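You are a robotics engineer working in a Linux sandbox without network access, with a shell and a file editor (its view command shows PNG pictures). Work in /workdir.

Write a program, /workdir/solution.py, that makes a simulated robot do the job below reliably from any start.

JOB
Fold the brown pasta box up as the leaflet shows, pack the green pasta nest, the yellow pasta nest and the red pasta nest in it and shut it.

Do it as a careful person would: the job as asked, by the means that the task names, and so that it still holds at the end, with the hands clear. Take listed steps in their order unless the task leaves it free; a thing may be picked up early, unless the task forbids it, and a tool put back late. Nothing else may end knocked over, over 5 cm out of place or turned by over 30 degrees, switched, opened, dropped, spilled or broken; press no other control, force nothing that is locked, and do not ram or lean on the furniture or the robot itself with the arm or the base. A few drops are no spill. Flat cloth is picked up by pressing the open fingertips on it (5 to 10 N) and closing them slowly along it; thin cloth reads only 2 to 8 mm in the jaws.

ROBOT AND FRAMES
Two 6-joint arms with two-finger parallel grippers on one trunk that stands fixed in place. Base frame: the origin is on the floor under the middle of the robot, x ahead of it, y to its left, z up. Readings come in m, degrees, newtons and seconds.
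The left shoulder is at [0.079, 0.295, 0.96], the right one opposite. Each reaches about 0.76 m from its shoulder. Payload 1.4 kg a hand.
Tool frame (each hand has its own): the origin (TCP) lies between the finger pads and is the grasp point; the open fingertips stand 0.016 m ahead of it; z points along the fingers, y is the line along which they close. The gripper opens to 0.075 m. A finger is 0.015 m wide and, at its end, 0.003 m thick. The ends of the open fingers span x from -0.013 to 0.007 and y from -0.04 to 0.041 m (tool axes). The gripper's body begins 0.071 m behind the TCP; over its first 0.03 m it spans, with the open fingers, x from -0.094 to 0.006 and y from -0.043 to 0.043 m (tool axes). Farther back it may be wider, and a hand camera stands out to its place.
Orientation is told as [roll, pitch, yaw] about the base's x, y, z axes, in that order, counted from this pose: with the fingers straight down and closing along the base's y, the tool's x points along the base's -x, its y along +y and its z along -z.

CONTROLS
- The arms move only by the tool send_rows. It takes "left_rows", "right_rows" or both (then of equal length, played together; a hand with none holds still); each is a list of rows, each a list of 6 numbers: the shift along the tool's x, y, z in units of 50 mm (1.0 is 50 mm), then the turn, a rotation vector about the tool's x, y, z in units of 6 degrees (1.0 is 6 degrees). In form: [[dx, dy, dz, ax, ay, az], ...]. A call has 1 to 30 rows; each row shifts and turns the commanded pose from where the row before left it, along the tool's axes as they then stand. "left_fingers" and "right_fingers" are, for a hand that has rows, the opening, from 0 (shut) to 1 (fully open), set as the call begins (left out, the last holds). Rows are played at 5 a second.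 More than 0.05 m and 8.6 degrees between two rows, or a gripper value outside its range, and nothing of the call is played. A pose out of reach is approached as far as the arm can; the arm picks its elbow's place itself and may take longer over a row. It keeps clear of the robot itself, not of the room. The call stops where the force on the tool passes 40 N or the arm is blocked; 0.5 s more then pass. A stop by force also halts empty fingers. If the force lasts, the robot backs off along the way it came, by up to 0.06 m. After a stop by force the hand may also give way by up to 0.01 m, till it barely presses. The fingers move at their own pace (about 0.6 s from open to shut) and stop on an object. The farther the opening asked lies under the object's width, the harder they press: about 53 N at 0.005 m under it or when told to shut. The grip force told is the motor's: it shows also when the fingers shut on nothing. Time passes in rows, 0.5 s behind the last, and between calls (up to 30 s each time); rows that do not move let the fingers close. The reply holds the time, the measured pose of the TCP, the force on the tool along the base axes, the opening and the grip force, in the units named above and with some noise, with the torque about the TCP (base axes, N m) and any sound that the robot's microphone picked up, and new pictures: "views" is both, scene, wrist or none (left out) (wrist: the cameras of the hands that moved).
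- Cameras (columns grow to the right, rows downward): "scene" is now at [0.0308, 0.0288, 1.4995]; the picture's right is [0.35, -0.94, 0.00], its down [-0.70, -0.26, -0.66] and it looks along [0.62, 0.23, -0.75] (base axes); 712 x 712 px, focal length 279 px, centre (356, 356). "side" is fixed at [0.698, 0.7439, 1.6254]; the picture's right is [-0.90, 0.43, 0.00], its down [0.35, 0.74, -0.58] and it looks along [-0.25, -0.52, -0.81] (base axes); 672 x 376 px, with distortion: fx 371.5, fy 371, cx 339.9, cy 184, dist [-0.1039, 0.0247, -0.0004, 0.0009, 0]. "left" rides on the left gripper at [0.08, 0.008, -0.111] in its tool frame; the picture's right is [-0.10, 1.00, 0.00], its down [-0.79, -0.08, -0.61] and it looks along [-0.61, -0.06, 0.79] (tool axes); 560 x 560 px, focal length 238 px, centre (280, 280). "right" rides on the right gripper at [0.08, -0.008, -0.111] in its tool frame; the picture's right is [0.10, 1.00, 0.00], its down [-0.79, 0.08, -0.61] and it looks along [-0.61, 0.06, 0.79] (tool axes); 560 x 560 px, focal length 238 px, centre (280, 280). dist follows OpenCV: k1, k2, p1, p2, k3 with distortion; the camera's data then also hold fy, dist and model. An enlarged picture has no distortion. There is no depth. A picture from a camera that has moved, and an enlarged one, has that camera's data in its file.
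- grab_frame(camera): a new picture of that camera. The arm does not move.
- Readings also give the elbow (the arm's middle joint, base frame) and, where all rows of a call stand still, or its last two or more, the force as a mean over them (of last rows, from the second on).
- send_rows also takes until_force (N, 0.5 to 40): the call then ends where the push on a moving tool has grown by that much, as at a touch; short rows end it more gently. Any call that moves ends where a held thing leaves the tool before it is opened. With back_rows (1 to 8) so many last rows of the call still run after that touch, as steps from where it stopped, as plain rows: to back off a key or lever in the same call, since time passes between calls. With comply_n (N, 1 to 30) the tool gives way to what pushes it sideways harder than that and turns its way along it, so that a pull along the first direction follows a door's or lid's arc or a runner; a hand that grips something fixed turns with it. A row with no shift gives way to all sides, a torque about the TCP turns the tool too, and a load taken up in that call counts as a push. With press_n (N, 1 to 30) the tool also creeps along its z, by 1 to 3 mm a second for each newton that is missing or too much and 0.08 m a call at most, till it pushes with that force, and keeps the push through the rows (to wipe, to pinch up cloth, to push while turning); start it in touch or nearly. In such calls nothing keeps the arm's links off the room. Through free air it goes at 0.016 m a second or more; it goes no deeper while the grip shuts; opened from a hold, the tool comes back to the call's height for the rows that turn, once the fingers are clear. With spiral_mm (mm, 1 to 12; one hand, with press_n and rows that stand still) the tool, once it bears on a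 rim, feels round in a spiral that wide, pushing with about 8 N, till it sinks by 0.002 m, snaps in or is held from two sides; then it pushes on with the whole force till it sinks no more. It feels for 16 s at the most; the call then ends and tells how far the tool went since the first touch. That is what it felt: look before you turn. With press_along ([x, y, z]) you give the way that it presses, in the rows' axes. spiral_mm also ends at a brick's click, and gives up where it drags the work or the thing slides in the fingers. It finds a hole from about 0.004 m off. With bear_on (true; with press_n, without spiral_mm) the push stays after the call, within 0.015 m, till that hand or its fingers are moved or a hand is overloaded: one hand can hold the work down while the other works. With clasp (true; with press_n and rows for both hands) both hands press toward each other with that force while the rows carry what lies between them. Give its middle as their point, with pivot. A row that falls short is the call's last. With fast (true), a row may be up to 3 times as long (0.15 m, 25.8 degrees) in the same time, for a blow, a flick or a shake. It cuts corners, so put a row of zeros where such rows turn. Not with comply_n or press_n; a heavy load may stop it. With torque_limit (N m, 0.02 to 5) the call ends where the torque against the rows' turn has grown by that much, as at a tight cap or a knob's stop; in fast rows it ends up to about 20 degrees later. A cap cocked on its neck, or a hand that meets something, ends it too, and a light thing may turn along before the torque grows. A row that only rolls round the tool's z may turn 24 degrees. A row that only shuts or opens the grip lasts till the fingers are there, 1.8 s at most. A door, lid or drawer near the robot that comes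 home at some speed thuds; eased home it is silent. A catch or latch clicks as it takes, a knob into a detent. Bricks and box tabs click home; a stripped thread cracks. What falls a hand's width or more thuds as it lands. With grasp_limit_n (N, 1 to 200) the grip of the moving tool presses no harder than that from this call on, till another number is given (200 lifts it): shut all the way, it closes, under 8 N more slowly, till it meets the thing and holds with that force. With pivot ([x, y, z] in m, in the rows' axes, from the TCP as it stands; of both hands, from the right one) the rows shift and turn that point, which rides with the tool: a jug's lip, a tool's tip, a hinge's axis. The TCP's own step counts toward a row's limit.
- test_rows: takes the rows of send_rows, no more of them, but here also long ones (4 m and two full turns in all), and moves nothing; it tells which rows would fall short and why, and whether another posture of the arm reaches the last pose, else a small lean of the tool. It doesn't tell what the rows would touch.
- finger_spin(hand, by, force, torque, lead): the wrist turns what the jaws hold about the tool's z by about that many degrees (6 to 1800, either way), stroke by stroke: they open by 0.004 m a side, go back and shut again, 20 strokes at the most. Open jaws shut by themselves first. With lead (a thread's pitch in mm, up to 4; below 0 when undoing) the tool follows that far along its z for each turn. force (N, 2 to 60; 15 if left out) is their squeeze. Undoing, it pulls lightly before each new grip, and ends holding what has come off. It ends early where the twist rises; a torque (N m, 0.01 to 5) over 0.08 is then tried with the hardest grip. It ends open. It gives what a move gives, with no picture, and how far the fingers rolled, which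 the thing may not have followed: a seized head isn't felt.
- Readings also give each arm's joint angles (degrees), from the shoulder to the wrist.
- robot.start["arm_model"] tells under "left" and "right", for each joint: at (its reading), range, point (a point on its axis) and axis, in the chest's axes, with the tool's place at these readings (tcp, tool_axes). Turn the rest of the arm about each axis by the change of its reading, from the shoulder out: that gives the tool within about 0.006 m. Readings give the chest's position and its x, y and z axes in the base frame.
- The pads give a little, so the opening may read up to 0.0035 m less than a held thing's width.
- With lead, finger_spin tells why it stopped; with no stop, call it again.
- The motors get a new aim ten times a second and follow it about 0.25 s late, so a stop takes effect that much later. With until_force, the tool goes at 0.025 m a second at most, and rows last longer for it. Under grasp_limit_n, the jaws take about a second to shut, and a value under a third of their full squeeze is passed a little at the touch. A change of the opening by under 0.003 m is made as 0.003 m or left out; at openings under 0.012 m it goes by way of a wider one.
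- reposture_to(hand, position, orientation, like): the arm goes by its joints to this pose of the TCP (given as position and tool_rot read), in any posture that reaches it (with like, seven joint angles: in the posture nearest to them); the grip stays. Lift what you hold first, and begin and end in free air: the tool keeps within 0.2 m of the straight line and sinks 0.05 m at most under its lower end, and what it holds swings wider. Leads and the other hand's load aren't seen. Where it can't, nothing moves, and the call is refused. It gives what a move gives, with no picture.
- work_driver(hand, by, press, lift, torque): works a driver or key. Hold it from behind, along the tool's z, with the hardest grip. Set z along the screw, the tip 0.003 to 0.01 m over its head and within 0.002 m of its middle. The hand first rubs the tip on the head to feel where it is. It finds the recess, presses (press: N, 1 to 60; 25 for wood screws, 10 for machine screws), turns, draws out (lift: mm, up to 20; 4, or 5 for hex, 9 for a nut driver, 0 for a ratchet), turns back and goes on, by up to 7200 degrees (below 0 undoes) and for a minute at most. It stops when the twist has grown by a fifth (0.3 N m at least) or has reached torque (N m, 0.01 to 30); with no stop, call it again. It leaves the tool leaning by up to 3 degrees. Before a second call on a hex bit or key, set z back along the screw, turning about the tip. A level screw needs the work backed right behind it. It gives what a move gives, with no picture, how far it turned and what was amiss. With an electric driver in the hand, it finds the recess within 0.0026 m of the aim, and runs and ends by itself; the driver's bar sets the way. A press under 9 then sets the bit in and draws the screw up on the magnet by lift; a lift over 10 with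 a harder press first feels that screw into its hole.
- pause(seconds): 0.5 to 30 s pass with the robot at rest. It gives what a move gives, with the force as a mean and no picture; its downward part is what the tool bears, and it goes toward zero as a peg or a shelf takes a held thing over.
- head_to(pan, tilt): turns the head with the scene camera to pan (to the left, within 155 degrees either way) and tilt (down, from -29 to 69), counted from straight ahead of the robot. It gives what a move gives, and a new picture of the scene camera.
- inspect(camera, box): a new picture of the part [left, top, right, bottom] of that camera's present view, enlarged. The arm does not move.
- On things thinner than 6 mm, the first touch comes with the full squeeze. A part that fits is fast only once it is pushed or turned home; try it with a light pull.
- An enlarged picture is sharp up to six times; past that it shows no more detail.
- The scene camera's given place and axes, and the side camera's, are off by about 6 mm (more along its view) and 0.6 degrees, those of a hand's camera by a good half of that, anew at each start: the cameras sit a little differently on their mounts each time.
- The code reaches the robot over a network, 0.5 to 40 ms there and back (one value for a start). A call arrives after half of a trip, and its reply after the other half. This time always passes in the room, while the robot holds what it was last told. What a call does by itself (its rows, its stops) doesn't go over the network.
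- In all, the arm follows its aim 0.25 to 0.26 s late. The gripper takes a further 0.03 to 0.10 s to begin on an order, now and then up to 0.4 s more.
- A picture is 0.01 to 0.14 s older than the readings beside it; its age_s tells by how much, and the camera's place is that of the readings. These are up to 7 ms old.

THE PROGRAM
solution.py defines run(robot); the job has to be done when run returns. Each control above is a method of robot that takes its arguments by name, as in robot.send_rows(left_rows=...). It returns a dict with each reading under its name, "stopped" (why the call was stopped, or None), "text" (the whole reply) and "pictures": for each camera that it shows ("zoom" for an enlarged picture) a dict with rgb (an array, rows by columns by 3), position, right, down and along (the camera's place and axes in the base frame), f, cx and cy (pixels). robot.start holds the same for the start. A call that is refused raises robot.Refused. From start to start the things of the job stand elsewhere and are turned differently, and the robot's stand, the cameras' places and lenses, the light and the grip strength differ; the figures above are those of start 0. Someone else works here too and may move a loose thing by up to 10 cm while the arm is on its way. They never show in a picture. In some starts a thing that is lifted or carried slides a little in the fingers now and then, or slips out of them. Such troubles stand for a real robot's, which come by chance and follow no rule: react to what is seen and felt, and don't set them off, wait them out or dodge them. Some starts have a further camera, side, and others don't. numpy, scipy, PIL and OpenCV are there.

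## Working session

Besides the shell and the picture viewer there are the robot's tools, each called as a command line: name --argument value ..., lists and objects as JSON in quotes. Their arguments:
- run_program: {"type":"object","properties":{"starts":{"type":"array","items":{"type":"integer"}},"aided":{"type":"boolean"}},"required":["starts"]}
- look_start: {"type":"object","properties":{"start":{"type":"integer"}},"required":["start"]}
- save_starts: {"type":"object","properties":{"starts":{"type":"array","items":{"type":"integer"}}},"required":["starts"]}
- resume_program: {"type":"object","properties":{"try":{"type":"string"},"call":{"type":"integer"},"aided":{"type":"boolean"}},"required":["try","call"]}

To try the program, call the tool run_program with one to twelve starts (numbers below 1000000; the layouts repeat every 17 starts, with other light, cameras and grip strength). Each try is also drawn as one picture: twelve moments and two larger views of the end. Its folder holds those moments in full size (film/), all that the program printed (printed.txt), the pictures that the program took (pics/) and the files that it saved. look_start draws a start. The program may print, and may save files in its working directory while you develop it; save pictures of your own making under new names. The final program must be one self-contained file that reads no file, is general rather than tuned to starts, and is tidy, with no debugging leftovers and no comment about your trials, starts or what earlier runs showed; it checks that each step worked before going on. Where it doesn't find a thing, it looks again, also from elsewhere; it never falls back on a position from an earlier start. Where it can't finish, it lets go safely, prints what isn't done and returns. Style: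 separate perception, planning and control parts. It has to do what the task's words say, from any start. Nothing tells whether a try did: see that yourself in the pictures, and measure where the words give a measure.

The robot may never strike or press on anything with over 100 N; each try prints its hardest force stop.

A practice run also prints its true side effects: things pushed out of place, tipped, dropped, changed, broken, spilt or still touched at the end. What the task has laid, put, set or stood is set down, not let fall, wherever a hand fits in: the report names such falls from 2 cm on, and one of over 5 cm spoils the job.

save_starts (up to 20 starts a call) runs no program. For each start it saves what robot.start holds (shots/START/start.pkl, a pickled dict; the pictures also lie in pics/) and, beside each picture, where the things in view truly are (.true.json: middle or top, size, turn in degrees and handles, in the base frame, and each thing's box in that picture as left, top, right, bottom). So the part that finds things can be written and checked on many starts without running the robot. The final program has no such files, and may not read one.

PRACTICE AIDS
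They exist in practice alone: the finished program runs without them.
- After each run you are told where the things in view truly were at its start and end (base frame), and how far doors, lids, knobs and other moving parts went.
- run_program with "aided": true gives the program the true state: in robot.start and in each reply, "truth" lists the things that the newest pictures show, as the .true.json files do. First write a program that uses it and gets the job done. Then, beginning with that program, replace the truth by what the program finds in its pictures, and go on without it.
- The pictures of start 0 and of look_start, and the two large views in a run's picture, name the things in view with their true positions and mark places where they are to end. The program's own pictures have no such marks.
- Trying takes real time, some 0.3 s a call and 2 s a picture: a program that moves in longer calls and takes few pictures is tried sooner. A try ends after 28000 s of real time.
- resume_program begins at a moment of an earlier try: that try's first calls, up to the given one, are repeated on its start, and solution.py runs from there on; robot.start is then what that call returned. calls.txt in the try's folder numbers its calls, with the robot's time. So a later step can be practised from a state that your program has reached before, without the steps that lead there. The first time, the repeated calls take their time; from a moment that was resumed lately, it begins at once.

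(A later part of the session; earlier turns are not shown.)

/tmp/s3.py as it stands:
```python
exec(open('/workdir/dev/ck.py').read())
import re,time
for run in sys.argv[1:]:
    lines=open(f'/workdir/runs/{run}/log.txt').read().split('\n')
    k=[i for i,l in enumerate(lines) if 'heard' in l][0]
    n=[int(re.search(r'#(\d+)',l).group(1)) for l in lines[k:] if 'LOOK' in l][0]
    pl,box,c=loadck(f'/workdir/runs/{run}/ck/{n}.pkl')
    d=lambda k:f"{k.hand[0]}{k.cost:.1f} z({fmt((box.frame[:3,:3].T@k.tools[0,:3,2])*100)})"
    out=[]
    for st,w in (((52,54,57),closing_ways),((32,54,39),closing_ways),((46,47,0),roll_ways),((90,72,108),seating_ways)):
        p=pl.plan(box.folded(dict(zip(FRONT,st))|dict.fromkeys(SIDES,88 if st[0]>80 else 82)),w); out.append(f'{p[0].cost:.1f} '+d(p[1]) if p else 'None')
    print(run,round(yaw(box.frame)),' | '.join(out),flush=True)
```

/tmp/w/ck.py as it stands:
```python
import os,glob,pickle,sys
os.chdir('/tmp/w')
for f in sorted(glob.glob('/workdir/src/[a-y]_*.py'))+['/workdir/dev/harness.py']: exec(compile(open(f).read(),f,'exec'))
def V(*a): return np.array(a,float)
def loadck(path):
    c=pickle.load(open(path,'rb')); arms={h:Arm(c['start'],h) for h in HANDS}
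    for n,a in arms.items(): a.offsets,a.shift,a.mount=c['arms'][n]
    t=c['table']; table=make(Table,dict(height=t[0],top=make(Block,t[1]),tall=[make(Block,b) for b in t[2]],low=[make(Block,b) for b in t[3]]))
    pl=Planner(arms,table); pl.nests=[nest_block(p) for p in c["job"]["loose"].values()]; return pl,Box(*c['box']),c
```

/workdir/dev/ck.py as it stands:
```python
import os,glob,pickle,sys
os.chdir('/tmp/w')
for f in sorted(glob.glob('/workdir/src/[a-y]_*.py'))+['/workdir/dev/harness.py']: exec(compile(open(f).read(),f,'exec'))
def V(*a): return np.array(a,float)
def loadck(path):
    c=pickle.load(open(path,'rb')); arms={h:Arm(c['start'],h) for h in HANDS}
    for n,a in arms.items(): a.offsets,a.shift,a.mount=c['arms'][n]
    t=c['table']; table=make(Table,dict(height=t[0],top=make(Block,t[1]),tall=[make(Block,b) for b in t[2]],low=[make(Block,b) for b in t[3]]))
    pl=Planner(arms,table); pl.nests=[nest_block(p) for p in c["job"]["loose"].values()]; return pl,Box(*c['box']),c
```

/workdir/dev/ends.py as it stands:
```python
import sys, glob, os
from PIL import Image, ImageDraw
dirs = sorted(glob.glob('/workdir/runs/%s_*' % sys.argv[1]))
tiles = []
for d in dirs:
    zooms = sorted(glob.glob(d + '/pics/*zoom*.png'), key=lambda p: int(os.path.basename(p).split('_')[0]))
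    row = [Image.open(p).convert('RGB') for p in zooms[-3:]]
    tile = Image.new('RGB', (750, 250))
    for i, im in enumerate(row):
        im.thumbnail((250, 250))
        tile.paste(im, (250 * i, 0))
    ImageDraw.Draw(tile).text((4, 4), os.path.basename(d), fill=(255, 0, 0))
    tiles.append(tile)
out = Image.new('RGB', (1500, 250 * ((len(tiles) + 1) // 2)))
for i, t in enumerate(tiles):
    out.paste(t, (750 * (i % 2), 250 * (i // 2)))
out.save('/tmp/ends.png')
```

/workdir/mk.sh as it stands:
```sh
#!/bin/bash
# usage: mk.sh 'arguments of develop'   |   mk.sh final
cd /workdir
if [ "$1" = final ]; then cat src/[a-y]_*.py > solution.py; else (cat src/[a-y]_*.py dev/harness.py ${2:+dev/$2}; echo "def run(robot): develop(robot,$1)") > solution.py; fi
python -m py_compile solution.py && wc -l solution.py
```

```bash
cd /workdir && ls -d runs/079* runs/073* && time timeout 500 python /tmp/s3.py $(cd runs; ls -d 079_* 073_*) 2>&1 | tail -20
```

```text
runs/073_start1
runs/073_start26
runs/073_start31
runs/073_start33
runs/073_start34
runs/073_start38
runs/073_start5
runs/073_start8
runs/079_start51
runs/079_start53
runs/079_start54
runs/079_start55
runs/079_start58
runs/079_start62
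runs/079_start66
runs/079_start67
073_start1 32 0.0 r0.0 z(16,49,-86) | 0.0 r0.0 z(16,49,-86) | 0.0 r0.0 z(16,-0,-99) | 0.5 r0.6 z(31,-0,-95)
073_start26 29 0.0 r0.0 z(-0,50,-87) | 0.0 r0.0 z(-0,50,-87) | 0.0 r0.0 z(-0,0,-100) | 0.3 r0.8 z(45,-0,-89)
073_start31 48 0.0 r0.4 z(45,45,-77) | 0.0 r0.4 z(45,45,-77) | 0.0 r0.4 z(45,0,-89) | 0.5 r0.6 z(31,0,-95)
073_start33 41 0.0 r0.4 z(45,45,-77) | 0.0 r0.4 z(45,45,-77) | 0.0 r0.4 z(45,-0,-89) | 0.3 r0.6 z(31,-0,-95)
073_start34 45 0.0 r0.4 z(45,45,-77) | 0.0 r0.4 z(45,45,-77) | 0.0 r0.4 z(45,0,-89) | 0.3 r0.6 z(31,0,-95)
073_start38 0 0.0 r0.2 z(31,48,-82) | 0.0 r0.2 z(31,48,-82) | 0.0 r0.2 z(31,-0,-95) | 1.2 r1.1 z(59,-0,-81)
073_start5 19 0.0 r0.0 z(16,49,-86) | 0.0 r0.0 z(16,49,-86) | 0.0 r0.0 z(16,-0,-99) | 0.4 r0.8 z(45,-0,-89)
073_start8 15 0.0 r0.0 z(-0,50,-87) | 0.0 r0.0 z(-0,50,-87) | 0.0 r0.0 z(-0,0,-100) | 0.6 r0.8 z(45,-0,-89)
079_start51 44 0.0 r0.4 z(45,45,-77) | 0.0 r0.4 z(45,45,-77) | 0.0 r0.4 z(45,-0,-89) | 0.4 r0.6 z(31,-0,-95)
079_start53 45 0.1 r0.0 z(16,49,-86) | 0.1 r0.0 z(16,49,-86) | 0.0 r0.0 z(-0,0,-100) | 0.4 r0.6 z(31,0,-95)
079_start54 1 0.0 r0.2 z(31,48,-82) | 0.0 r0.2 z(31,48,-82) | 0.0 r0.2 z(31,0,-95) | 0.9 r0.8 z(45,-0,-89)
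079_start55 0 0.0 r0.0 z(16,49,-86) | 0.0 r0.0 z(16,49,-86) | 0.0 r0.0 z(16,0,-99) | 0.7 r1.1 z(59,-0,-81)
079_start58 58 0.0 r0.8 z(59,40,-70) | 0.0 r0.8 z(59,40,-70) | 0.0 r0.7 z(59,-0,-81) | 0.2 r0.8 z(45,-0,-89)
079_start62 4 0.0 r0.2 z(31,48,-82) | 0.0 r0.2 z(31,48,-82) | 0.0 r0.2 z(31,-0,-95) | 0.9 r1.1 z(59,-0,-81)
079_start66 1 0.0 r0.2 z(31,48,-82) | 0.0 r0.2 z(31,48,-82) | 0.0 r0.2 z(31,-0,-95) | 1.2 l1.1 z(59,0,-81)
079_start67 44 0.0 r0.4 z(45,45,-77) | 0.0 r0.4 z(45,45,-77) | 0.0 r0.4 z(45,-0,-89) | 0.5 r0.4 z(31,0,-95)
real	0m12.961s
user	0m12.952s
sys	0m0.177s
```

```bash
cd /workdir && ./mk.sh final && cp -r src dev/src_104 && md5sum solution.py && awk 'length>140' solution.py | wc -l && grep -n -i -E 'truth|debug|run [0-9]|start [0-9]|open\(|pickle' solution.py; python -m pyflakes solution.py 2>/dev/null | head
```

```text
2533 solution.py
19b30828ab41a8a70644a084426dd86a  solution.py
0
```

run_program --starts '[136,137,138,140,141,142,143,145]'

```text
start 136: the program ran to its end; ended at 1323 s after 614 calls; force stops 1, the hardest at 40 N; side effects: none; picture: runs/104_start136/film.png
truly, at the start (base frame, m): brown pasta box middle [0.428, 0.175, 0.751], turned 45.0 degrees; green pasta nest middle [0.567, -0.109, 0.771], turned -49.0 degrees; brown pasta box inside top [0.426, 0.176, 0.753], turned 45.0 degrees; yellow pasta nest middle [0.636, -0.05, 0.771], turned 1.0 degrees; red pasta nest middle [0.704, 0.008, 0.771], turned 51.0 degrees; brown pasta box left back ear middle [0.275, 0.164, 0.751], turned to 0.0 degrees (shut 90.0, open 0.0); brown pasta box left side middle [0.346, 0.093, 0.751], turned to 0.0 degrees (shut 90.0, open 0.0); brown pasta box back wall middle [0.356, 0.246, 0.751], turned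 to -0.0 degrees (shut 90.0, open 0.0); brown pasta box left lid wing middle [0.212, 0.241, 0.751], turned to 0.0 degrees (shut 90.0, open 0.0); brown pasta box lid middle [0.289, 0.314, 0.751], turned to 0.0 degrees (shut 90.0, open 0.0); brown pasta box left front ear middle [0.418, 0.021, 0.751], turned to -0.0 degrees (shut 90.0, open 0.0); brown pasta box front wall middle [0.499, 0.104, 0.751], turned to -0.0 degrees (shut 90.0, open 0.0); brown pasta box right back ear middle [0.438, 0.328, 0.751], turned to 0.0 degrees (shut 90.0, open 0.0); brown pasta box lid flap middle [0.224, 0.378, 0.751], turned to 0.0 degrees (shut 90.0, open 0.0); brown pasta box wall top middle [0.518, 0.084, 0.751], turned to -0.0 degrees (shut 90.0, open 0.0); brown pasta box right side middle [0.509, 0.257, 0.751], turned to 0.0 degrees (shut 90.0, open 0.0)
truly, at the end (base frame, m): brown pasta box middle [0.488, 0.103, 0.751], turned 45.0 degrees; green pasta nest middle [0.469, 0.056, 0.765], turned -65.0 degrees; brown pasta box inside top [0.487, 0.104, 0.753], turned 45.0 degrees; yellow pasta nest middle [0.463, 0.13, 0.765], turned -14.0 degrees; red pasta nest middle [0.532, 0.122, 0.765], turned 39.0 degrees; box leaflet middle [0.534, 0.576, 0.883], turned -62.0 degrees; brown pasta box right back ear middle [0.481, 0.201, 0.776], turned to 89.6 degrees (shut 90.0, open 0.0); brown pasta box back wall middle [0.432, 0.158, 0.776], turned to 87.4 degrees (shut 90.0, open 0.0); brown pasta box left back ear middle [0.39, 0.109, 0.776], turned to 89.4 degrees (shut 90.0, open 0.0); brown pasta box lid middle [0.483, 0.108, 0.798], turned to 93.4 degrees (shut 90.0, open 0.0); brown pasta box right lid wing middle [0.546, 0.169, 0.78], turned to 89.0 degrees (shut 90.0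, open 0.0); brown pasta box right side middle [0.552, 0.169, 0.776], turned to 89.7 degrees (shut 90.0, open 0.0)
truly, parts that move: brown pasta box left back ear turns from 90 (shut) to 0 (open) degrees: 0 at the start, -2.5 to 154.6 on the way, 89.4 at the end; brown pasta box left side turns from 90 (shut) to 0 (open) degrees: 0 at the start, 0 to 135.6 on the way, 89.1 at the end; brown pasta box back wall turns from 90 (shut) to 0 (open) degrees: -0 at the start, -0.1 to 90.6 on the way, 87.4 at the end; brown pasta box left lid wing turns from 90 (shut) to 0 (open) degrees: 0 at the start, 0 to 159.8 on the way, 92.2 at the end; brown pasta box lid turns from 90 (shut) to 0 (open) degrees: 0 at the start, 0 to 95.1 on the way, 93.4 at the end; brown pasta box left front ear turns from 90 (shut) to 0 (open) degrees: -0 at the start, -2.5 to 134.2 on the way, 89.6 at the end; brown pasta box front wall turns from 90 (shut) to 0 (open) degrees: -0 at the start, -5.3 to 93.7 on the way, 89.5 at the end; brown pasta box right back ear turns from 90 (shut) to 0 (open) degrees: 0 at the start, -5 to 157.8 on the way, 89.6 at the end
The nests are packed and the box is shut.

start 137: the program ran to its end; ended at 1161 s after 563 calls; force stops 0; side effects: none; picture: runs/104_start137/film.png
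truly, at the start (base frame, m): brown pasta box middle [0.357, 0.104, 0.751], turned 45.0 degrees; green pasta nest middle [0.549, -0.174, 0.771], turned -36.0 degrees; brown pasta box inside top [0.356, 0.106, 0.753], turned 45.0 degrees; yellow pasta nest middle [0.602, -0.101, 0.771], turned 14.0 degrees; red pasta nest middle [0.655, -0.029, 0.771], turned 64.0 degrees; brown pasta box back wall middle [0.286, 0.176, 0.751], turned to -0.0 degrees (shut 90.0, open 0.0); brown pasta box right back ear middle [0.368, 0.257, 0.751], turned to 0.0 degrees (shut 90.0, open 0.0); brown pasta box right side middle [0.439, 0.186, 0.751], turned to 0.0 degrees (shut 90.0, open 0.0); brown pasta box lid middle [0.218, 0.243, 0.751], turned to 0.0 degrees (shut 90.0, open 0.0); brown pasta box right lid wing middle [0.29, 0.32, 0.751], turned to 0.0 degrees (shut 90.0, open 0.0); brown pasta box front wall middle [0.428, 0.033, 0.751], turned to -0.0 degrees (shut 90.0, open 0.0); brown pasta box right front ear middle [0.511, 0.114, 0.751], turned to -0.0 degrees (shut 90.0, open 0.0); brown pasta box left back ear middle [0.204, 0.093, 0.751], turned to 0.0 degrees (shut 90.0, open 0.0); brown pasta box left side middle [0.275, 0.022, 0.751], turned to 0.0 degrees (shut 90.0, open 0.0); brown pasta box wall top middle [0.447, 0.014, 0.751], turned to -0.0 degrees (shut 90.0, open 0.0); brown pasta box left lid wing middle [0.141, 0.171, 0.751], turned to 0.0 degrees (shut 90.0, open 0.0)
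truly, at the end (base frame, m): brown pasta box middle [0.491, 0.082, 0.751], turned 33.0 degrees; green pasta nest middle [0.459, 0.041, 0.765], turned -65.0 degrees; brown pasta box inside top [0.49, 0.083, 0.753], turned 33.0 degrees; yellow pasta nest middle [0.54, 0.094, 0.765], turned 4.0 degrees; red pasta nest middle [0.472, 0.115, 0.765], turned 36.0 degrees; box leaflet middle [0.475, 0.461, 0.883], turned -48.0 degrees; brown pasta box back wall middle [0.449, 0.147, 0.776], turned to 87.6 degrees (shut 90.0, open 0.0); brown pasta box right back ear middle [0.506, 0.178, 0.776], turned to 90.2 degrees (shut 90.0, open 0.0); brown pasta box left back ear middle [0.397, 0.109, 0.776], turned to 89.9 degrees (shut 90.0, open 0.0); brown pasta box lid middle [0.487, 0.088, 0.796], turned to 95.0 degrees (shut 90.0, open 0.0); brown pasta box right lid wing middle [0.562, 0.133, 0.778], turned to 88.3 degrees (shut 90.0, open 0.0); brown pasta box right side middle [0.568, 0.131, 0.776], turned to 89.7 degrees (shut 90.0, open 0.0)
truly, parts that move: brown pasta box back wall turns from 90 (shut) to 0 (open) degrees: -0 at the start, -0.1 to 90.7 on the way, 87.6 at the end; brown pasta box right back ear turns from 90 (shut) to 0 (open) degrees: 0 at the start, -4.9 to 166.2 on the way, 90.2 at the end; brown pasta box right side turns from 90 (shut) to 0 (open) degrees: 0 at the start, 0 to 136.9 on the way, 89.7 at the end; brown pasta box lid turns from 90 (shut) to 0 (open) degrees: 0 at the start, 0 to 95.1 on the way, 95 at the end; brown pasta box right lid wing turns from 90 (shut) to 0 (open) degrees: 0 at the start, 0 to 153.6 on the way, 88.3 at the end; brown pasta box front wall turns from 90 (shut) to 0 (open) degrees: -0 at the start, -0 to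 94 on the way, 89.5 at the end; brown pasta box right front ear turns from 90 (shut) to 0 (open) degrees: -0 at the start, -4.9 to 142.2 on the way, 89.6 at the end; brown pasta box left back ear turns from 90 (shut) to 0 (open) degrees: 0 at the start, -3.3 to 161.9 on the way, 89.9 at the end
The nests are packed and the box is shut.

start 138: the program ran to its end; ended at 1106 s after 532 calls; force stops 0; side effects: none; picture: runs/104_start138/film.png
truly, at the start (base frame, m): brown pasta box middle [0.322, 0.14, 0.751], turned 45.0 degrees; green pasta nest middle [0.501, -0.154, 0.771], turned -46.0 degrees; brown pasta box inside top [0.32, 0.141, 0.753], turned 45.0 degrees; yellow pasta nest middle [0.566, -0.092, 0.771], turned 4.0 degrees; red pasta nest middle [0.631, -0.03, 0.771], turned 54.0 degrees; brown pasta box left side middle [0.24, 0.058, 0.751], turned to 0.0 degrees (shut 90.0, open 0.0); brown pasta box front wall middle [0.393, 0.068, 0.751], turned to -0.0 degrees (shut 90.0, open 0.0); brown pasta box back wall middle [0.25, 0.211, 0.751], turned to -0.0 degrees (shut 90.0, open 0.0); brown pasta box wall top middle [0.412, 0.049, 0.751], turned to -0.0 degrees (shut 90.0, open 0.0); brown pasta box right side middle [0.403, 0.221, 0.751], turned to 0.0 degrees (shut 90.0, open 0.0); brown pasta box left front ear middle [0.312, -0.015, 0.751], turned to -0.0 degrees (shut 90.0, open 0.0); brown pasta box left back ear middle [0.169, 0.129, 0.751], turned to 0.0 degrees (shut 90.0, open 0.0); brown pasta box inner wall middle [0.431, 0.03, 0.751], turned to 0.0 degrees (shut 90.0, open 0.0); brown pasta box right front ear middle [0.476, 0.149, 0.751], turned to -0.0 degrees (shut 90.0, open 0.0); brown pasta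 box right back ear middle [0.332, 0.292, 0.751], turned to 0.0 degrees (shut 90.0, open 0.0); brown pasta box lid middle [0.183, 0.278, 0.751], turned to 0.0 degrees (shut 90.0, open 0.0)
truly, at the end (base frame, m): brown pasta box middle [0.486, 0.107, 0.751], turned 31.0 degrees; green pasta nest middle [0.535, 0.12, 0.765], turned -35.0 degrees; brown pasta box inside top [0.486, 0.108, 0.753], turned 31.0 degrees; yellow pasta nest middle [0.453, 0.068, 0.765], turned -26.0 degrees; red pasta nest middle [0.467, 0.141, 0.765], turned 25.0 degrees; box leaflet middle [0.425, 0.497, 0.883], turned -39.0 degrees; brown pasta box back wall middle [0.446, 0.172, 0.776], turned to 88.7 degrees (shut 90.0, open 0.0); brown pasta box right back ear middle [0.504, 0.203, 0.776], turned to 89.7 degrees (shut 90.0, open 0.0); brown pasta box left back ear middle [0.393, 0.136, 0.776], turned to 89.5 degrees (shut 90.0, open 0.0); brown pasta box lid middle [0.483, 0.112, 0.796], turned to 94.0 degrees (shut 90.0, open 0.0); brown pasta box right lid wing middle [0.559, 0.155, 0.778], turned to 90.0 degrees (shut 90.0, open 0.0); brown pasta box left lid wing middle [0.411, 0.065, 0.778], turned to 94.4 degrees (shut 90.0, open 0.0); brown pasta box right side middle [0.565, 0.154, 0.776], turned to 89.6 degrees (shut 90.0, open 0.0); brown pasta box left side middle [0.408, 0.059, 0.776], turned to 89.6 degrees (shut 90.0, open 0.0)
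truly, parts that move: brown pasta box left side turns from 90 (shut) to 0 (open) degrees: 0 at the start, 0 to 135.8 on the way, 89.6 at the end; brown pasta box front wall turns from 90 (shut) to 0 (open) degrees: -0 at the start, -0 to 94.3 on the way, 89.5 at the end; brown pasta box back wall turns from 90 (shut) to 0 (open) degrees: -0 at the start, -0.1 to 90.6 on the way, 88.7 at the end; brown pasta box wall top turns from 90 (shut) to 0 (open) degrees: -0 at the start, -0 to 104.7 on the way, 82.9 at the end; brown pasta box right side turns from 90 (shut) to 0 (open) degrees: 0 at the start, 0 to 137.6 on the way, 89.6 at the end; brown pasta box left front ear turns from 90 (shut) to 0 (open) degrees: -0 at the start, -2.8 to 138 on the way, 89.6 at the end; brown pasta box left back ear turns from 90 (shut) to 0 (open) degrees: 0 at the start, -2.8 to 159.1 on the way, 89.5 at the end; brown pasta box inner wall turns from 90 (shut) to 0 (open) degrees: 0 at the start, -2.3 to 107.8 on the way, 97.3 at the end
The nests are packed and the box is shut.

start 140: the program ran to its end; ended at 1217 s after 548 calls; force stops 0; side effects: none; picture: runs/104_start140/film.png
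truly, at the start (base frame, m): brown pasta box middle [0.476, 0.171, 0.751], turned 0.0 degrees; green pasta nest middle [0.359, -0.146, 0.771], turned -85.0 degrees; brown pasta box inside top [0.476, 0.173, 0.753], turned 0.0 degrees; yellow pasta nest middle [0.448, -0.137, 0.771], turned -35.0 degrees; red pasta nest middle [0.538, -0.129, 0.771], turned 15.0 degrees; pasta board middle [0.448, -0.137, 0.754], turned -85.0 degrees; brown pasta box left side middle [0.36, 0.171, 0.751], turned to 0.0 degrees (shut 90.0, open 0.0); brown pasta box left front ear middle [0.36, 0.069, 0.751], turned to -0.0 degrees (shut 90.0, open 0.0); brown pasta box left back ear middle [0.361, 0.271, 0.751], turned to 0.0 degrees (shut 90.0, open 0.0); brown pasta box inner wall middle [0.476, 0.016, 0.751], turned to 0.0 degrees (shut 90.0, open 0.0); brown pasta box front wall middle [0.476, 0.07, 0.751], turned to -0.0 degrees (shut 90.0, open 0.0); brown pasta box wall top middle [0.476, 0.043, 0.751], turned to -0.0 degrees (shut 90.0, open 0.0); brown pasta box back wall middle [0.476, 0.272, 0.751], turned to -0.0 degrees (shut 90.0, open 0.0); brown pasta box left lid wing middle [0.371, 0.371, 0.751], turned to 0.0 degrees (shut 90.0, open 0.0); brown pasta box lid middle [0.476, 0.367, 0.751], turned to 0.0 degrees (shut 90.0, open 0.0); brown pasta box right side middle [0.592, 0.171, 0.751], turned to 0.0 degrees (shut 90.0, open 0.0)
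truly, at the end (base frame, m): brown pasta box middle [0.562, 0.094, 0.751], turned 16.0 degrees; green pasta nest middle [0.608, 0.091, 0.765], turned -100.0 degrees; brown pasta box inside top [0.561, 0.096, 0.753], turned 16.0 degrees; yellow pasta nest middle [0.55, 0.132, 0.765], turned -10.0 degrees; red pasta nest middle [0.523, 0.062, 0.765], turned 0.0 degrees; brown pasta box left back ear middle [0.479, 0.147, 0.776], turned to 89.6 degrees (shut 90.0, open 0.0); brown pasta box back wall middle [0.54, 0.169, 0.776], turned to 87.6 degrees (shut 90.0, open 0.0); pasta board middle [0.448, -0.137, 0.754], turned -85.0 degrees; brown pasta box right back ear middle [0.603, 0.183, 0.776], turned to 89.8 degrees (shut 90.0, open 0.0); brown pasta box left lid wing middle [0.477, 0.075, 0.778], turned to 92.1 degrees (shut 90.0, open 0.0); brown pasta box left side middle [0.474, 0.069, 0.776], turned to 89.7 degrees (shut 90.0, open 0.0); brown pasta box lid middle [0.56, 0.101, 0.796], turned to 95.0 degrees (shut 90.0, open 0.0)
truly, parts that move: brown pasta box left side turns from 90 (shut) to 0 (open) degrees: 0 at the start, 0 to 135.5 on the way, 89.7 at the end; brown pasta box left front ear turns from 90 (shut) to 0 (open) degrees: -0 at the start, -2.2 to 135.8 on the way, 89.6 at the end; brown pasta box left back ear turns from 90 (shut) to 0 (open) degrees: 0 at the start, -2.2 to 163.1 on the way, 89.6 at the end; brown pasta box inner wall turns from 90 (shut) to 0 (open) degrees: 0 at the start, 0 to 107.4 on the way, 98.2 at the end; brown pasta box front wall turns from 90 (shut) to 0 (open) degrees: -0 at the start, -0 to 94 on the way, 89.5 at the end; brown pasta box wall top turns from 90 (shut) to 0 (open) degrees: -0 at the start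, -0 to 98.2 on the way, 80.9 at the end; brown pasta box back wall turns from 90 (shut) to 0 (open) degrees: -0 at the start, -0.1 to 90.7 on the way, 87.6 at the end; brown pasta box left lid wing turns from 90 (shut) to 0 (open) degrees: 0 at the start, 0 to 160.2 on the way, 92.1 at the end
The nests are packed and the box is shut.

start 141: the program ran to its end; ended at 1113 s after 543 calls; force stops 0; side effects: none; picture: runs/104_start141/film.png
truly, at the start (base frame, m): brown pasta box middle [0.357, 0.104, 0.751], turned 45.0 degrees; green pasta nest middle [0.534, -0.176, 0.771], turned -40.0 degrees; brown pasta box inside top [0.356, 0.105, 0.753], turned 45.0 degrees; yellow pasta nest middle [0.591, -0.107, 0.771], turned 10.0 degrees; red pasta nest middle [0.648, -0.037, 0.771], turned 60.0 degrees; brown pasta box back wall middle [0.286, 0.175, 0.751], turned to -0.0 degrees (shut 90.0, open 0.0); brown pasta box left front ear middle [0.348, -0.05, 0.751], turned to -0.0 degrees (shut 90.0, open 0.0); brown pasta box left side middle [0.275, 0.022, 0.751], turned to 0.0 degrees (shut 90.0, open 0.0); brown pasta box left back ear middle [0.204, 0.093, 0.751], turned to 0.0 degrees (shut 90.0, open 0.0); brown pasta box right side middle [0.439, 0.186, 0.751], turned to 0.0 degrees (shut 90.0, open 0.0); brown pasta box right back ear middle [0.368, 0.257, 0.751], turned to 0.0 degrees (shut 90.0, open 0.0); brown pasta box front wall middle [0.428, 0.033, 0.751], turned to -0.0 degrees (shut 90.0, open 0.0); brown pasta box lid middle [0.218, 0.243, 0.751], turned to 0.0 degrees (shut 90.0, open 0.0); brown pasta box left lid wing middle [0.141, 0.171, 0.751], turned to 0.0 degrees (shut 90.0, open 0.0); brown pasta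 box wall top middle [0.448, 0.014, 0.751], turned to -0.0 degrees (shut 90.0, open 0.0); brown pasta box inner wall middle [0.467, -0.006, 0.751], turned to 0.0 degrees (shut 90.0, open 0.0)
truly, at the end (base frame, m): brown pasta box middle [0.484, 0.077, 0.751], turned 34.0 degrees; green pasta nest middle [0.462, 0.107, 0.765], turned -54.0 degrees; brown pasta box inside top [0.483, 0.078, 0.753], turned 34.0 degrees; yellow pasta nest middle [0.453, 0.037, 0.765], turned -2.0 degrees; red pasta nest middle [0.532, 0.086, 0.765], turned 66.0 degrees; box leaflet middle [0.49, 0.466, 0.883], turned -45.0 degrees; brown pasta box back wall middle [0.441, 0.141, 0.776], turned to 87.6 degrees (shut 90.0, open 0.0); brown pasta box right back ear middle [0.498, 0.173, 0.776], turned to 90.2 degrees (shut 90.0, open 0.0); brown pasta box left back ear middle [0.39, 0.102, 0.776], turned to 89.9 degrees (shut 90.0, open 0.0); brown pasta box lid middle [0.48, 0.082, 0.796], turned to 95.0 degrees (shut 90.0, open 0.0); brown pasta box right lid wing middle [0.554, 0.129, 0.778], turned to 89.0 degrees (shut 90.0, open 0.0)
truly, parts that move: brown pasta box back wall turns from 90 (shut) to 0 (open) degrees: -0 at the start, -0.1 to 90.8 on the way, 87.6 at the end; brown pasta box left front ear turns from 90 (shut) to 0 (open) degrees: -0 at the start, -3.3 to 140.6 on the way, 89.6 at the end; brown pasta box left side turns from 90 (shut) to 0 (open) degrees: 0 at the start, 0 to 136.1 on the way, 89.4 at the end; brown pasta box left back ear turns from 90 (shut) to 0 (open) degrees: 0 at the start, -3.2 to 161.5 on the way, 89.9 at the end; brown pasta box right side turns from 90 (shut) to 0 (open) degrees: 0 at the start, 0 to 137.8 on the way, 88.7 at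 the end; brown pasta box right back ear turns from 90 (shut) to 0 (open) degrees: 0 at the start, -6.8 to 167.6 on the way, 90.2 at the end; brown pasta box front wall turns from 90 (shut) to 0 (open) degrees: -0 at the start, -0 to 93.6 on the way, 89.5 at the end; brown pasta box lid turns from 90 (shut) to 0 (open) degrees: 0 at the start, -0.1 to 95.1 on the way, 95 at the end
The nests are packed and the box is shut.

start 142: the program ran to its end; ended at 1244 s after 594 calls; force stops 0; side effects: none; picture: runs/104_start142/film.png
truly, at the start (base frame, m): brown pasta box middle [0.428, 0.104, 0.751], turned 45.0 degrees; green pasta nest middle [0.577, -0.204, 0.771], turned -48.0 degrees; brown pasta box inside top [0.426, 0.105, 0.753], turned 45.0 degrees; yellow pasta nest middle [0.644, -0.143, 0.771], turned 2.0 degrees; red pasta nest middle [0.711, -0.083, 0.771], turned 52.0 degrees; brown pasta box left back ear middle [0.275, 0.093, 0.751], turned to 0.0 degrees (shut 90.0, open 0.0); brown pasta box left side middle [0.346, 0.022, 0.751], turned to 0.0 degrees (shut 90.0, open 0.0); brown pasta box left lid wing middle [0.212, 0.171, 0.751], turned to 0.0 degrees (shut 90.0, open 0.0); brown pasta box left front ear middle [0.418, -0.05, 0.751], turned to -0.0 degrees (shut 90.0, open 0.0); brown pasta box back wall middle [0.356, 0.175, 0.751], turned to -0.0 degrees (shut 90.0, open 0.0); brown pasta box lid middle [0.289, 0.243, 0.751], turned to 0.0 degrees (shut 90.0, open 0.0); brown pasta box lid flap middle [0.224, 0.307, 0.751], turned to 0.0 degrees (shut 90.0, open 0.0); brown pasta box front wall middle [0.499, 0.033, 0.751], turned to -0.0 degrees (shut 90.0, open 0.0); brown pasta box inner wall middle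 [0.537, -0.006, 0.751], turned to 0.0 degrees (shut 90.0, open 0.0); brown pasta box wall top middle [0.518, 0.014, 0.751], turned to -0.0 degrees (shut 90.0, open 0.0); brown pasta box right back ear middle [0.438, 0.257, 0.751], turned to 0.0 degrees (shut 90.0, open 0.0)
truly, at the end (base frame, m): brown pasta box middle [0.482, 0.056, 0.751], turned 46.0 degrees; green pasta nest middle [0.526, 0.074, 0.765], turned -47.0 degrees; brown pasta box inside top [0.481, 0.057, 0.753], turned 46.0 degrees; yellow pasta nest middle [0.463, 0.006, 0.765], turned -1.0 degrees; red pasta nest middle [0.46, 0.081, 0.765], turned 53.0 degrees; box leaflet middle [0.501, 0.494, 0.883], turned -40.0 degrees; brown pasta box right back ear middle [0.474, 0.153, 0.776], turned to 90.6 degrees (shut 90.0, open 0.0); brown pasta box back wall middle [0.426, 0.109, 0.776], turned to 88.1 degrees (shut 90.0, open 0.0); brown pasta box left back ear middle [0.385, 0.059, 0.776], turned to 90.7 degrees (shut 90.0, open 0.0)
truly, parts that move: brown pasta box left back ear turns from 90 (shut) to 0 (open) degrees: 0 at the start, -5.5 to 159.1 on the way, 90.7 at the end; brown pasta box left side turns from 90 (shut) to 0 (open) degrees: 0 at the start, 0 to 137.2 on the way, 89.2 at the end; brown pasta box left lid wing turns from 90 (shut) to 0 (open) degrees: 0 at the start, 0 to 160.1 on the way, 92.5 at the end; brown pasta box left front ear turns from 90 (shut) to 0 (open) degrees: -0 at the start, -5.5 to 138.7 on the way, 89.6 at the end; brown pasta box back wall turns from 90 (shut) to 0 (open) degrees: -0 at the start, -0.2 to 90.7 on the way, 88.1 at the end; brown pasta box lid turns from 90 (shut) to 0 (open) degrees: 0 at the start, 0 to 94.6 on the way, 94.6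 at the end; brown pasta box lid flap turns from 90 (shut) to 0 (open) degrees: 0 at the start, 0 to 111.2 on the way, 85.2 at the end; brown pasta box front wall turns from 90 (shut) to 0 (open) degrees: -0 at the start, -0 to 91.2 on the way, 89.5 at the end
The nests are packed and the box is shut.

start 143: the program ran to its end; ended at 1204 s after 564 calls; force stops 0; side effects: none; picture: runs/104_start143/film.png
truly, at the start (base frame, m): brown pasta box middle [0.463, 0.14, 0.751], turned 45.0 degrees; green pasta nest middle [0.604, -0.176, 0.771], turned -36.0 degrees; brown pasta box inside top [0.462, 0.141, 0.753], turned 45.0 degrees; yellow pasta nest middle [0.657, -0.103, 0.771], turned 14.0 degrees; red pasta nest middle [0.711, -0.031, 0.771], turned 64.0 degrees; brown pasta box left back ear middle [0.31, 0.129, 0.751], turned to 0.0 degrees (shut 90.0, open 0.0); brown pasta box left side middle [0.381, 0.058, 0.751], turned to 0.0 degrees (shut 90.0, open 0.0); brown pasta box left lid wing middle [0.248, 0.206, 0.751], turned to 0.0 degrees (shut 90.0, open 0.0); brown pasta box back wall middle [0.392, 0.211, 0.751], turned to -0.0 degrees (shut 90.0, open 0.0); brown pasta box lid middle [0.324, 0.278, 0.751], turned to 0.0 degrees (shut 90.0, open 0.0); brown pasta box left front ear middle [0.454, -0.015, 0.751], turned to -0.0 degrees (shut 90.0, open 0.0); brown pasta box front wall middle [0.534, 0.068, 0.751], turned to -0.0 degrees (shut 90.0, open 0.0); brown pasta box lid flap middle [0.26, 0.343, 0.751], turned to 0.0 degrees (shut 90.0, open 0.0); brown pasta box right back ear middle [0.474, 0.292, 0.751], turned to 0.0 degrees (shut 90.0, open 0.0); brown pasta box wall top middle [0.554, 0.049, 0.751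], turned to -0.0 degrees (shut 90.0, open 0.0); brown pasta box right lid wing middle [0.396, 0.355, 0.751], turned to 0.0 degrees (shut 90.0, open 0.0)
truly, at the end (base frame, m): brown pasta box middle [0.488, 0.074, 0.751], turned 42.0 degrees; green pasta nest middle [0.462, 0.029, 0.765], turned -52.0 degrees; brown pasta box inside top [0.486, 0.075, 0.753], turned 42.0 degrees; yellow pasta nest middle [0.463, 0.103, 0.765], turned 0.0 degrees; red pasta nest middle [0.533, 0.093, 0.765], turned 52.0 degrees; box leaflet middle [0.594, 0.485, 0.883], turned -41.0 degrees; brown pasta box right back ear middle [0.488, 0.171, 0.776], turned to 92.4 degrees (shut 90.0, open 0.0); brown pasta box back wall middle [0.436, 0.132, 0.776], turned to 87.8 degrees (shut 90.0, open 0.0); brown pasta box left back ear middle [0.391, 0.085, 0.776], turned to 92.4 degrees (shut 90.0, open 0.0); brown pasta box lid middle [0.483, 0.079, 0.798], turned to 93.2 degrees (shut 90.0, open 0.0); brown pasta box right lid wing middle [0.549, 0.135, 0.78], turned to 92.0 degrees (shut 90.0, open 0.0); brown pasta box right side middle [0.556, 0.135, 0.776], turned to 89.7 degrees (shut 90.0, open 0.0)
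truly, parts that move: brown pasta box left back ear turns from 90 (shut) to 0 (open) degrees: 0 at the start, -2.1 to 163.5 on the way, 92.4 at the end; brown pasta box left side turns from 90 (shut) to 0 (open) degrees: 0 at the start, 0 to 135.4 on the way, 89.3 at the end; brown pasta box left lid wing turns from 90 (shut) to 0 (open) degrees: 0 at the start, 0 to 159.8 on the way, 92.2 at the end; brown pasta box back wall turns from 90 (shut) to 0 (open) degrees: -0 at the start, -0.1 to 90.8 on the way, 87.8 at the end; brown pasta box lid turns from 90 (shut) to 0 (open) degrees: 0 at the start, 0 to 95 on the way, 93.2 at the end; brown pasta box left front ear turns from 90 (shut) to 0 (open) degrees: -0 at the start, -2.1 to 137 on the way, 89.6 at the end; brown pasta box front wall turns from 90 (shut) to 0 (open) degrees: -0 at the start, -3.9 to 93.2 on the way, 89.5 at the end; brown pasta box lid flap turns from 90 (shut) to 0 (open) degrees: 0 at the start, 0 to 116.4 on the way, 86.6 at the end
The nests are packed and the box is shut.

start 145: the program ran to its end; ended at 1093 s after 487 calls; force stops 0; side effects: none; picture: runs/104_start145/film.png
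truly, at the start (base frame, m): brown pasta box middle [0.392, 0.069, 0.751], turned 45.0 degrees; green pasta nest middle [0.655, -0.325, 0.771], turned 47.0 degrees; brown pasta box inside top [0.391, 0.07, 0.753], turned 45.0 degrees; yellow pasta nest middle [0.589, -0.263, 0.771], turned 97.0 degrees; red pasta nest middle [0.524, -0.202, 0.771], turned 147.0 degrees; brown pasta box left back ear middle [0.24, 0.058, 0.751], turned to 0.0 degrees (shut 90.0, open 0.0); brown pasta box left side middle [0.31, -0.013, 0.751], turned to 0.0 degrees (shut 90.0, open 0.0); brown pasta box back wall middle [0.321, 0.14, 0.751], turned to -0.0 degrees (shut 90.0, open 0.0); brown pasta box left lid wing middle [0.177, 0.135, 0.751], turned to 0.0 degrees (shut 90.0, open 0.0); brown pasta box lid middle [0.253, 0.208, 0.751], turned to 0.0 degrees (shut 90.0, open 0.0); brown pasta box left front ear middle [0.383, -0.085, 0.751], turned to -0.0 degrees (shut 90.0, open 0.0); brown pasta box front wall middle [0.464, -0.002, 0.751], turned to -0.0 degrees (shut 90.0, open 0.0); brown pasta box right back ear middle [0.403, 0.221, 0.751], turned to 0.0 degrees (shut 90.0, open 0.0); brown pasta box lid flap middle [0.189, 0.272, 0.751], turned to 0.0 degrees (shut 90.0, open 0.0); brown pasta box right side middle [0.474, 0.151, 0.751], turned to 0.0 degrees (shut 90.0, open 0.0); brown pasta box right lid wing middle [0.326, 0.284, 0.751], turned to 0.0 degrees (shut 90.0, open 0.0)
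truly, at the end (base frame, m): brown pasta box middle [0.404, 0.067, 0.752], turned 16.0 degrees; green pasta nest middle [0.655, -0.325, 0.771], turned 47.0 degrees; brown pasta box inside top [0.404, 0.069, 0.753], turned 16.0 degrees; yellow pasta nest middle [0.589, -0.263, 0.771], turned 97.0 degrees; red pasta nest middle [0.524, -0.202, 0.771], turned 147.0 degrees; box leaflet middle [0.505, 0.453, 0.883], turned -38.0 degrees; brown pasta box lid flap middle [0.327, 0.342, 0.76], turned to 25.8 degrees (shut 90.0, open 0.0); brown pasta box lid middle [0.351, 0.256, 0.752], turned to -0.0 degrees (shut 90.0, open 0.0); brown pasta box left lid wing middle [0.249, 0.23, 0.752], turned to 0.1 degrees (shut 90.0, open 0.0); brown pasta box right lid wing middle [0.452, 0.287, 0.752], turned to 0.2 degrees (shut 90.0, open 0.0); brown pasta box back wall middle [0.377, 0.164, 0.752], turned to 0.0 degrees (shut 90.0, open 0.0); brown pasta box left back ear middle [0.323, 0.119, 0.776], turned to 93.1 degrees (shut 90.0, open 0.0); brown pasta box right back ear middle [0.447, 0.154, 0.776], turned to 93.0 degrees (shut 90.0, open 0.0); pasta board middle [0.589, -0.263, 0.754], turned 47.0 degrees; brown pasta box left side middle [0.316, 0.042, 0.776], turned to 89.7 degrees (shut 90.0, open 0.0)
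truly, parts that move: brown pasta box left back ear turns from 90 (shut) to 0 (open) degrees: 0 at the start, -2.7 to 161.6 on the way, 93.1 at the end; brown pasta box left side turns from 90 (shut) to 0 (open) degrees: 0 at the start, 0 to 135.8 on the way, 89.7 at the end; brown pasta box back wall turns from 90 (shut) to 0 (open) degrees: -0 at the start, -0.1 to 2.9 on the way, 0 at the end; brown pasta box left lid wing turns from 90 (shut) to 0 (open) degrees: 0 at the start, 0 to 0.1 on the way, 0.1 at the end; brown pasta box lid turns from 90 (shut) to 0 (open) degrees: 0 at the start, 0 to 0.1 on the way, -0 at the end; brown pasta box left front ear turns from 90 (shut) to 0 (open) degrees: -0 at the start, -2.8 to 137.6 on the way, 89.6 at the end; brown pasta box front wall turns from 90 (shut) to 0 (open) degrees: -0 at the start, -2.7 to 93.5 on the way, 89.5 at the end; brown pasta box right back ear turns from 90 (shut) to 0 (open) degrees: 0 at the start, -6.8 to 157.1 on the way, 93 at the end
Stopped, as it does not stay folded. Not done: the back wall, the left wing, the right wing, the flap, raising the lid, packing the green nest, packing the yellow nest, packing the red nest, shutting the lid
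```

```bash
cd /workdir && python dev/ends.py 104 && ls runs/104_start145 && wc -l runs/104_start145/calls.txt && ls runs/104_start145/pics | wc -l && tail -150 runs/104_start145/calls.txt | cut -c1-150
```

```text
calls.txt
film
film.png
pics
printed.txt
solution.py
487 runs/104_start145/calls.txt
288
338 730.9 s send_rows
339 732.8 s send_rows
340 734.4 s send_rows
341 736.1 s send_rows
342 737.5 s send_rows
343 738.3 s send_rows
344 739.8 s send_rows
345 741.8 s send_rows
346 743.3 s send_rows
347 745.2 s send_rows
348 746.1 s send_rows
349 747.3 s send_rows
350 749.1 s send_rows
351 755.5 s send_rows
352 755.5 s inspect
353 756.1 s inspect
354 756.5 s inspect
355 761.5 s send_rows
356 761.5 s inspect
357 764.0 s send_rows
358 766.8 s send_rows
359 767.8 s send_rows
360 774.3 s send_rows
361 778.3 s send_rows
362 782.0 s send_rows
363 783.6 s send_rows
364 788.2 s send_rows
365 788.3 s inspect
366 789.1 s inspect
367 789.7 s inspect
368 795.9 s send_rows
369 796.0 s inspect
370 797.5 s send_rows
371 801.6 s send_rows
372 803.0 s send_rows
373 804.5 s send_rows
374 805.9 s send_rows
375 809.0 s send_rows
376 809.0 s inspect
377 809.6 s inspect
378 810.1 s inspect
379 814.9 s send_rows
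380 815.0 s inspect
381 817.7 s send_rows
382 820.4 s send_rows
383 821.4 s send_rows
384 828.0 s send_rows
385 832.1 s send_rows
386 835.6 s send_rows
387 837.2 s send_rows
388 842.1 s send_rows
389 842.1 s inspect
390 843.0 s inspect
391 843.5 s inspect
392 849.4 s send_rows
393 849.5 s inspect
394 852.2 s send_rows
395 855.0 s send_rows
396 855.9 s send_rows
397 862.5 s send_rows
398 866.6 s send_rows
399 870.2 s send_rows
400 871.7 s send_rows
401 876.6 s send_rows
402 876.6 s inspect
403 877.6 s inspect
404 878.1 s inspect
405 883.8 s send_rows
406 886.1 s send_rows
407 889.4 s send_rows
408 890.3 s send_rows
409 896.9 s send_rows
410 901.0 s send_rows
411 904.6 s send_rows
412 906.2 s send_rows
413 911.3 s send_rows
414 911.3 s inspect
415 912.2 s inspect
416 912.7 s inspect
417 920.0 s send_rows
418 921.2 s send_rows
419 925.5 s send_rows
420 926.9 s send_rows
421 928.2 s send_rows
422 929.5 s send_rows
423 932.9 s send_rows
424 933.0 s inspect
425 933.6 s inspect
426 934.0 s inspect
427 939.0 s send_rows
428 939.1 s inspect
429 941.8 s send_rows
430 944.8 s send_rows
431 945.8 s send_rows
432 952.3 s send_rows
433 956.5 s send_rows
434 960.0 s send_rows
435 961.6 s send_rows
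436 966.2 s send_rows
437 966.2 s inspect
438 967.1 s inspect
439 967.7 s inspect
440 973.1 s send_rows
441 973.1 s inspect
442 975.7 s send_rows
443 978.7 s send_rows
444 979.6 s send_rows
445 986.2 s send_rows
446 990.3 s send_rows
447 994.0 s send_rows
448 995.5 s send_rows
449 1000.2 s send_rows
450 1000.3 s inspect
451 1001.2 s inspect
452 1001.7 s inspect
453 1007.1 s send_rows
454 1009.2 s send_rows
455 1012.4 s send_rows
456 1013.4 s send_rows
457 1019.9 s send_rows
458 1024.1 s send_rows
459 1027.6 s send_rows
460 1029.3 s send_rows
461 1034.1 s send_rows
462 1034.2 s inspect
463 1035.1 s inspect
464 1035.6 s inspect
465 1043.5 s send_rows
466 1044.7 s send_rows
467 1048.8 s send_rows
468 1050.3 s send_rows
469 1052.2 s send_rows
470 1053.6 s send_rows
471 1057.4 s send_rows
472 1057.4 s inspect
473 1058.1 s inspect
474 1058.5 s inspect
475 1063.6 s send_rows
476 1063.7 s inspect
477 1066.4 s send_rows
478 1069.4 s send_rows
479 1070.3 s send_rows
480 1076.9 s send_rows
481 1081.0 s send_rows
482 1084.6 s send_rows
483 1086.2 s send_rows
484 1091.0 s send_rows
485 1091.1 s inspect
486 1092.0 s inspect
487 1092.5 s inspect
```

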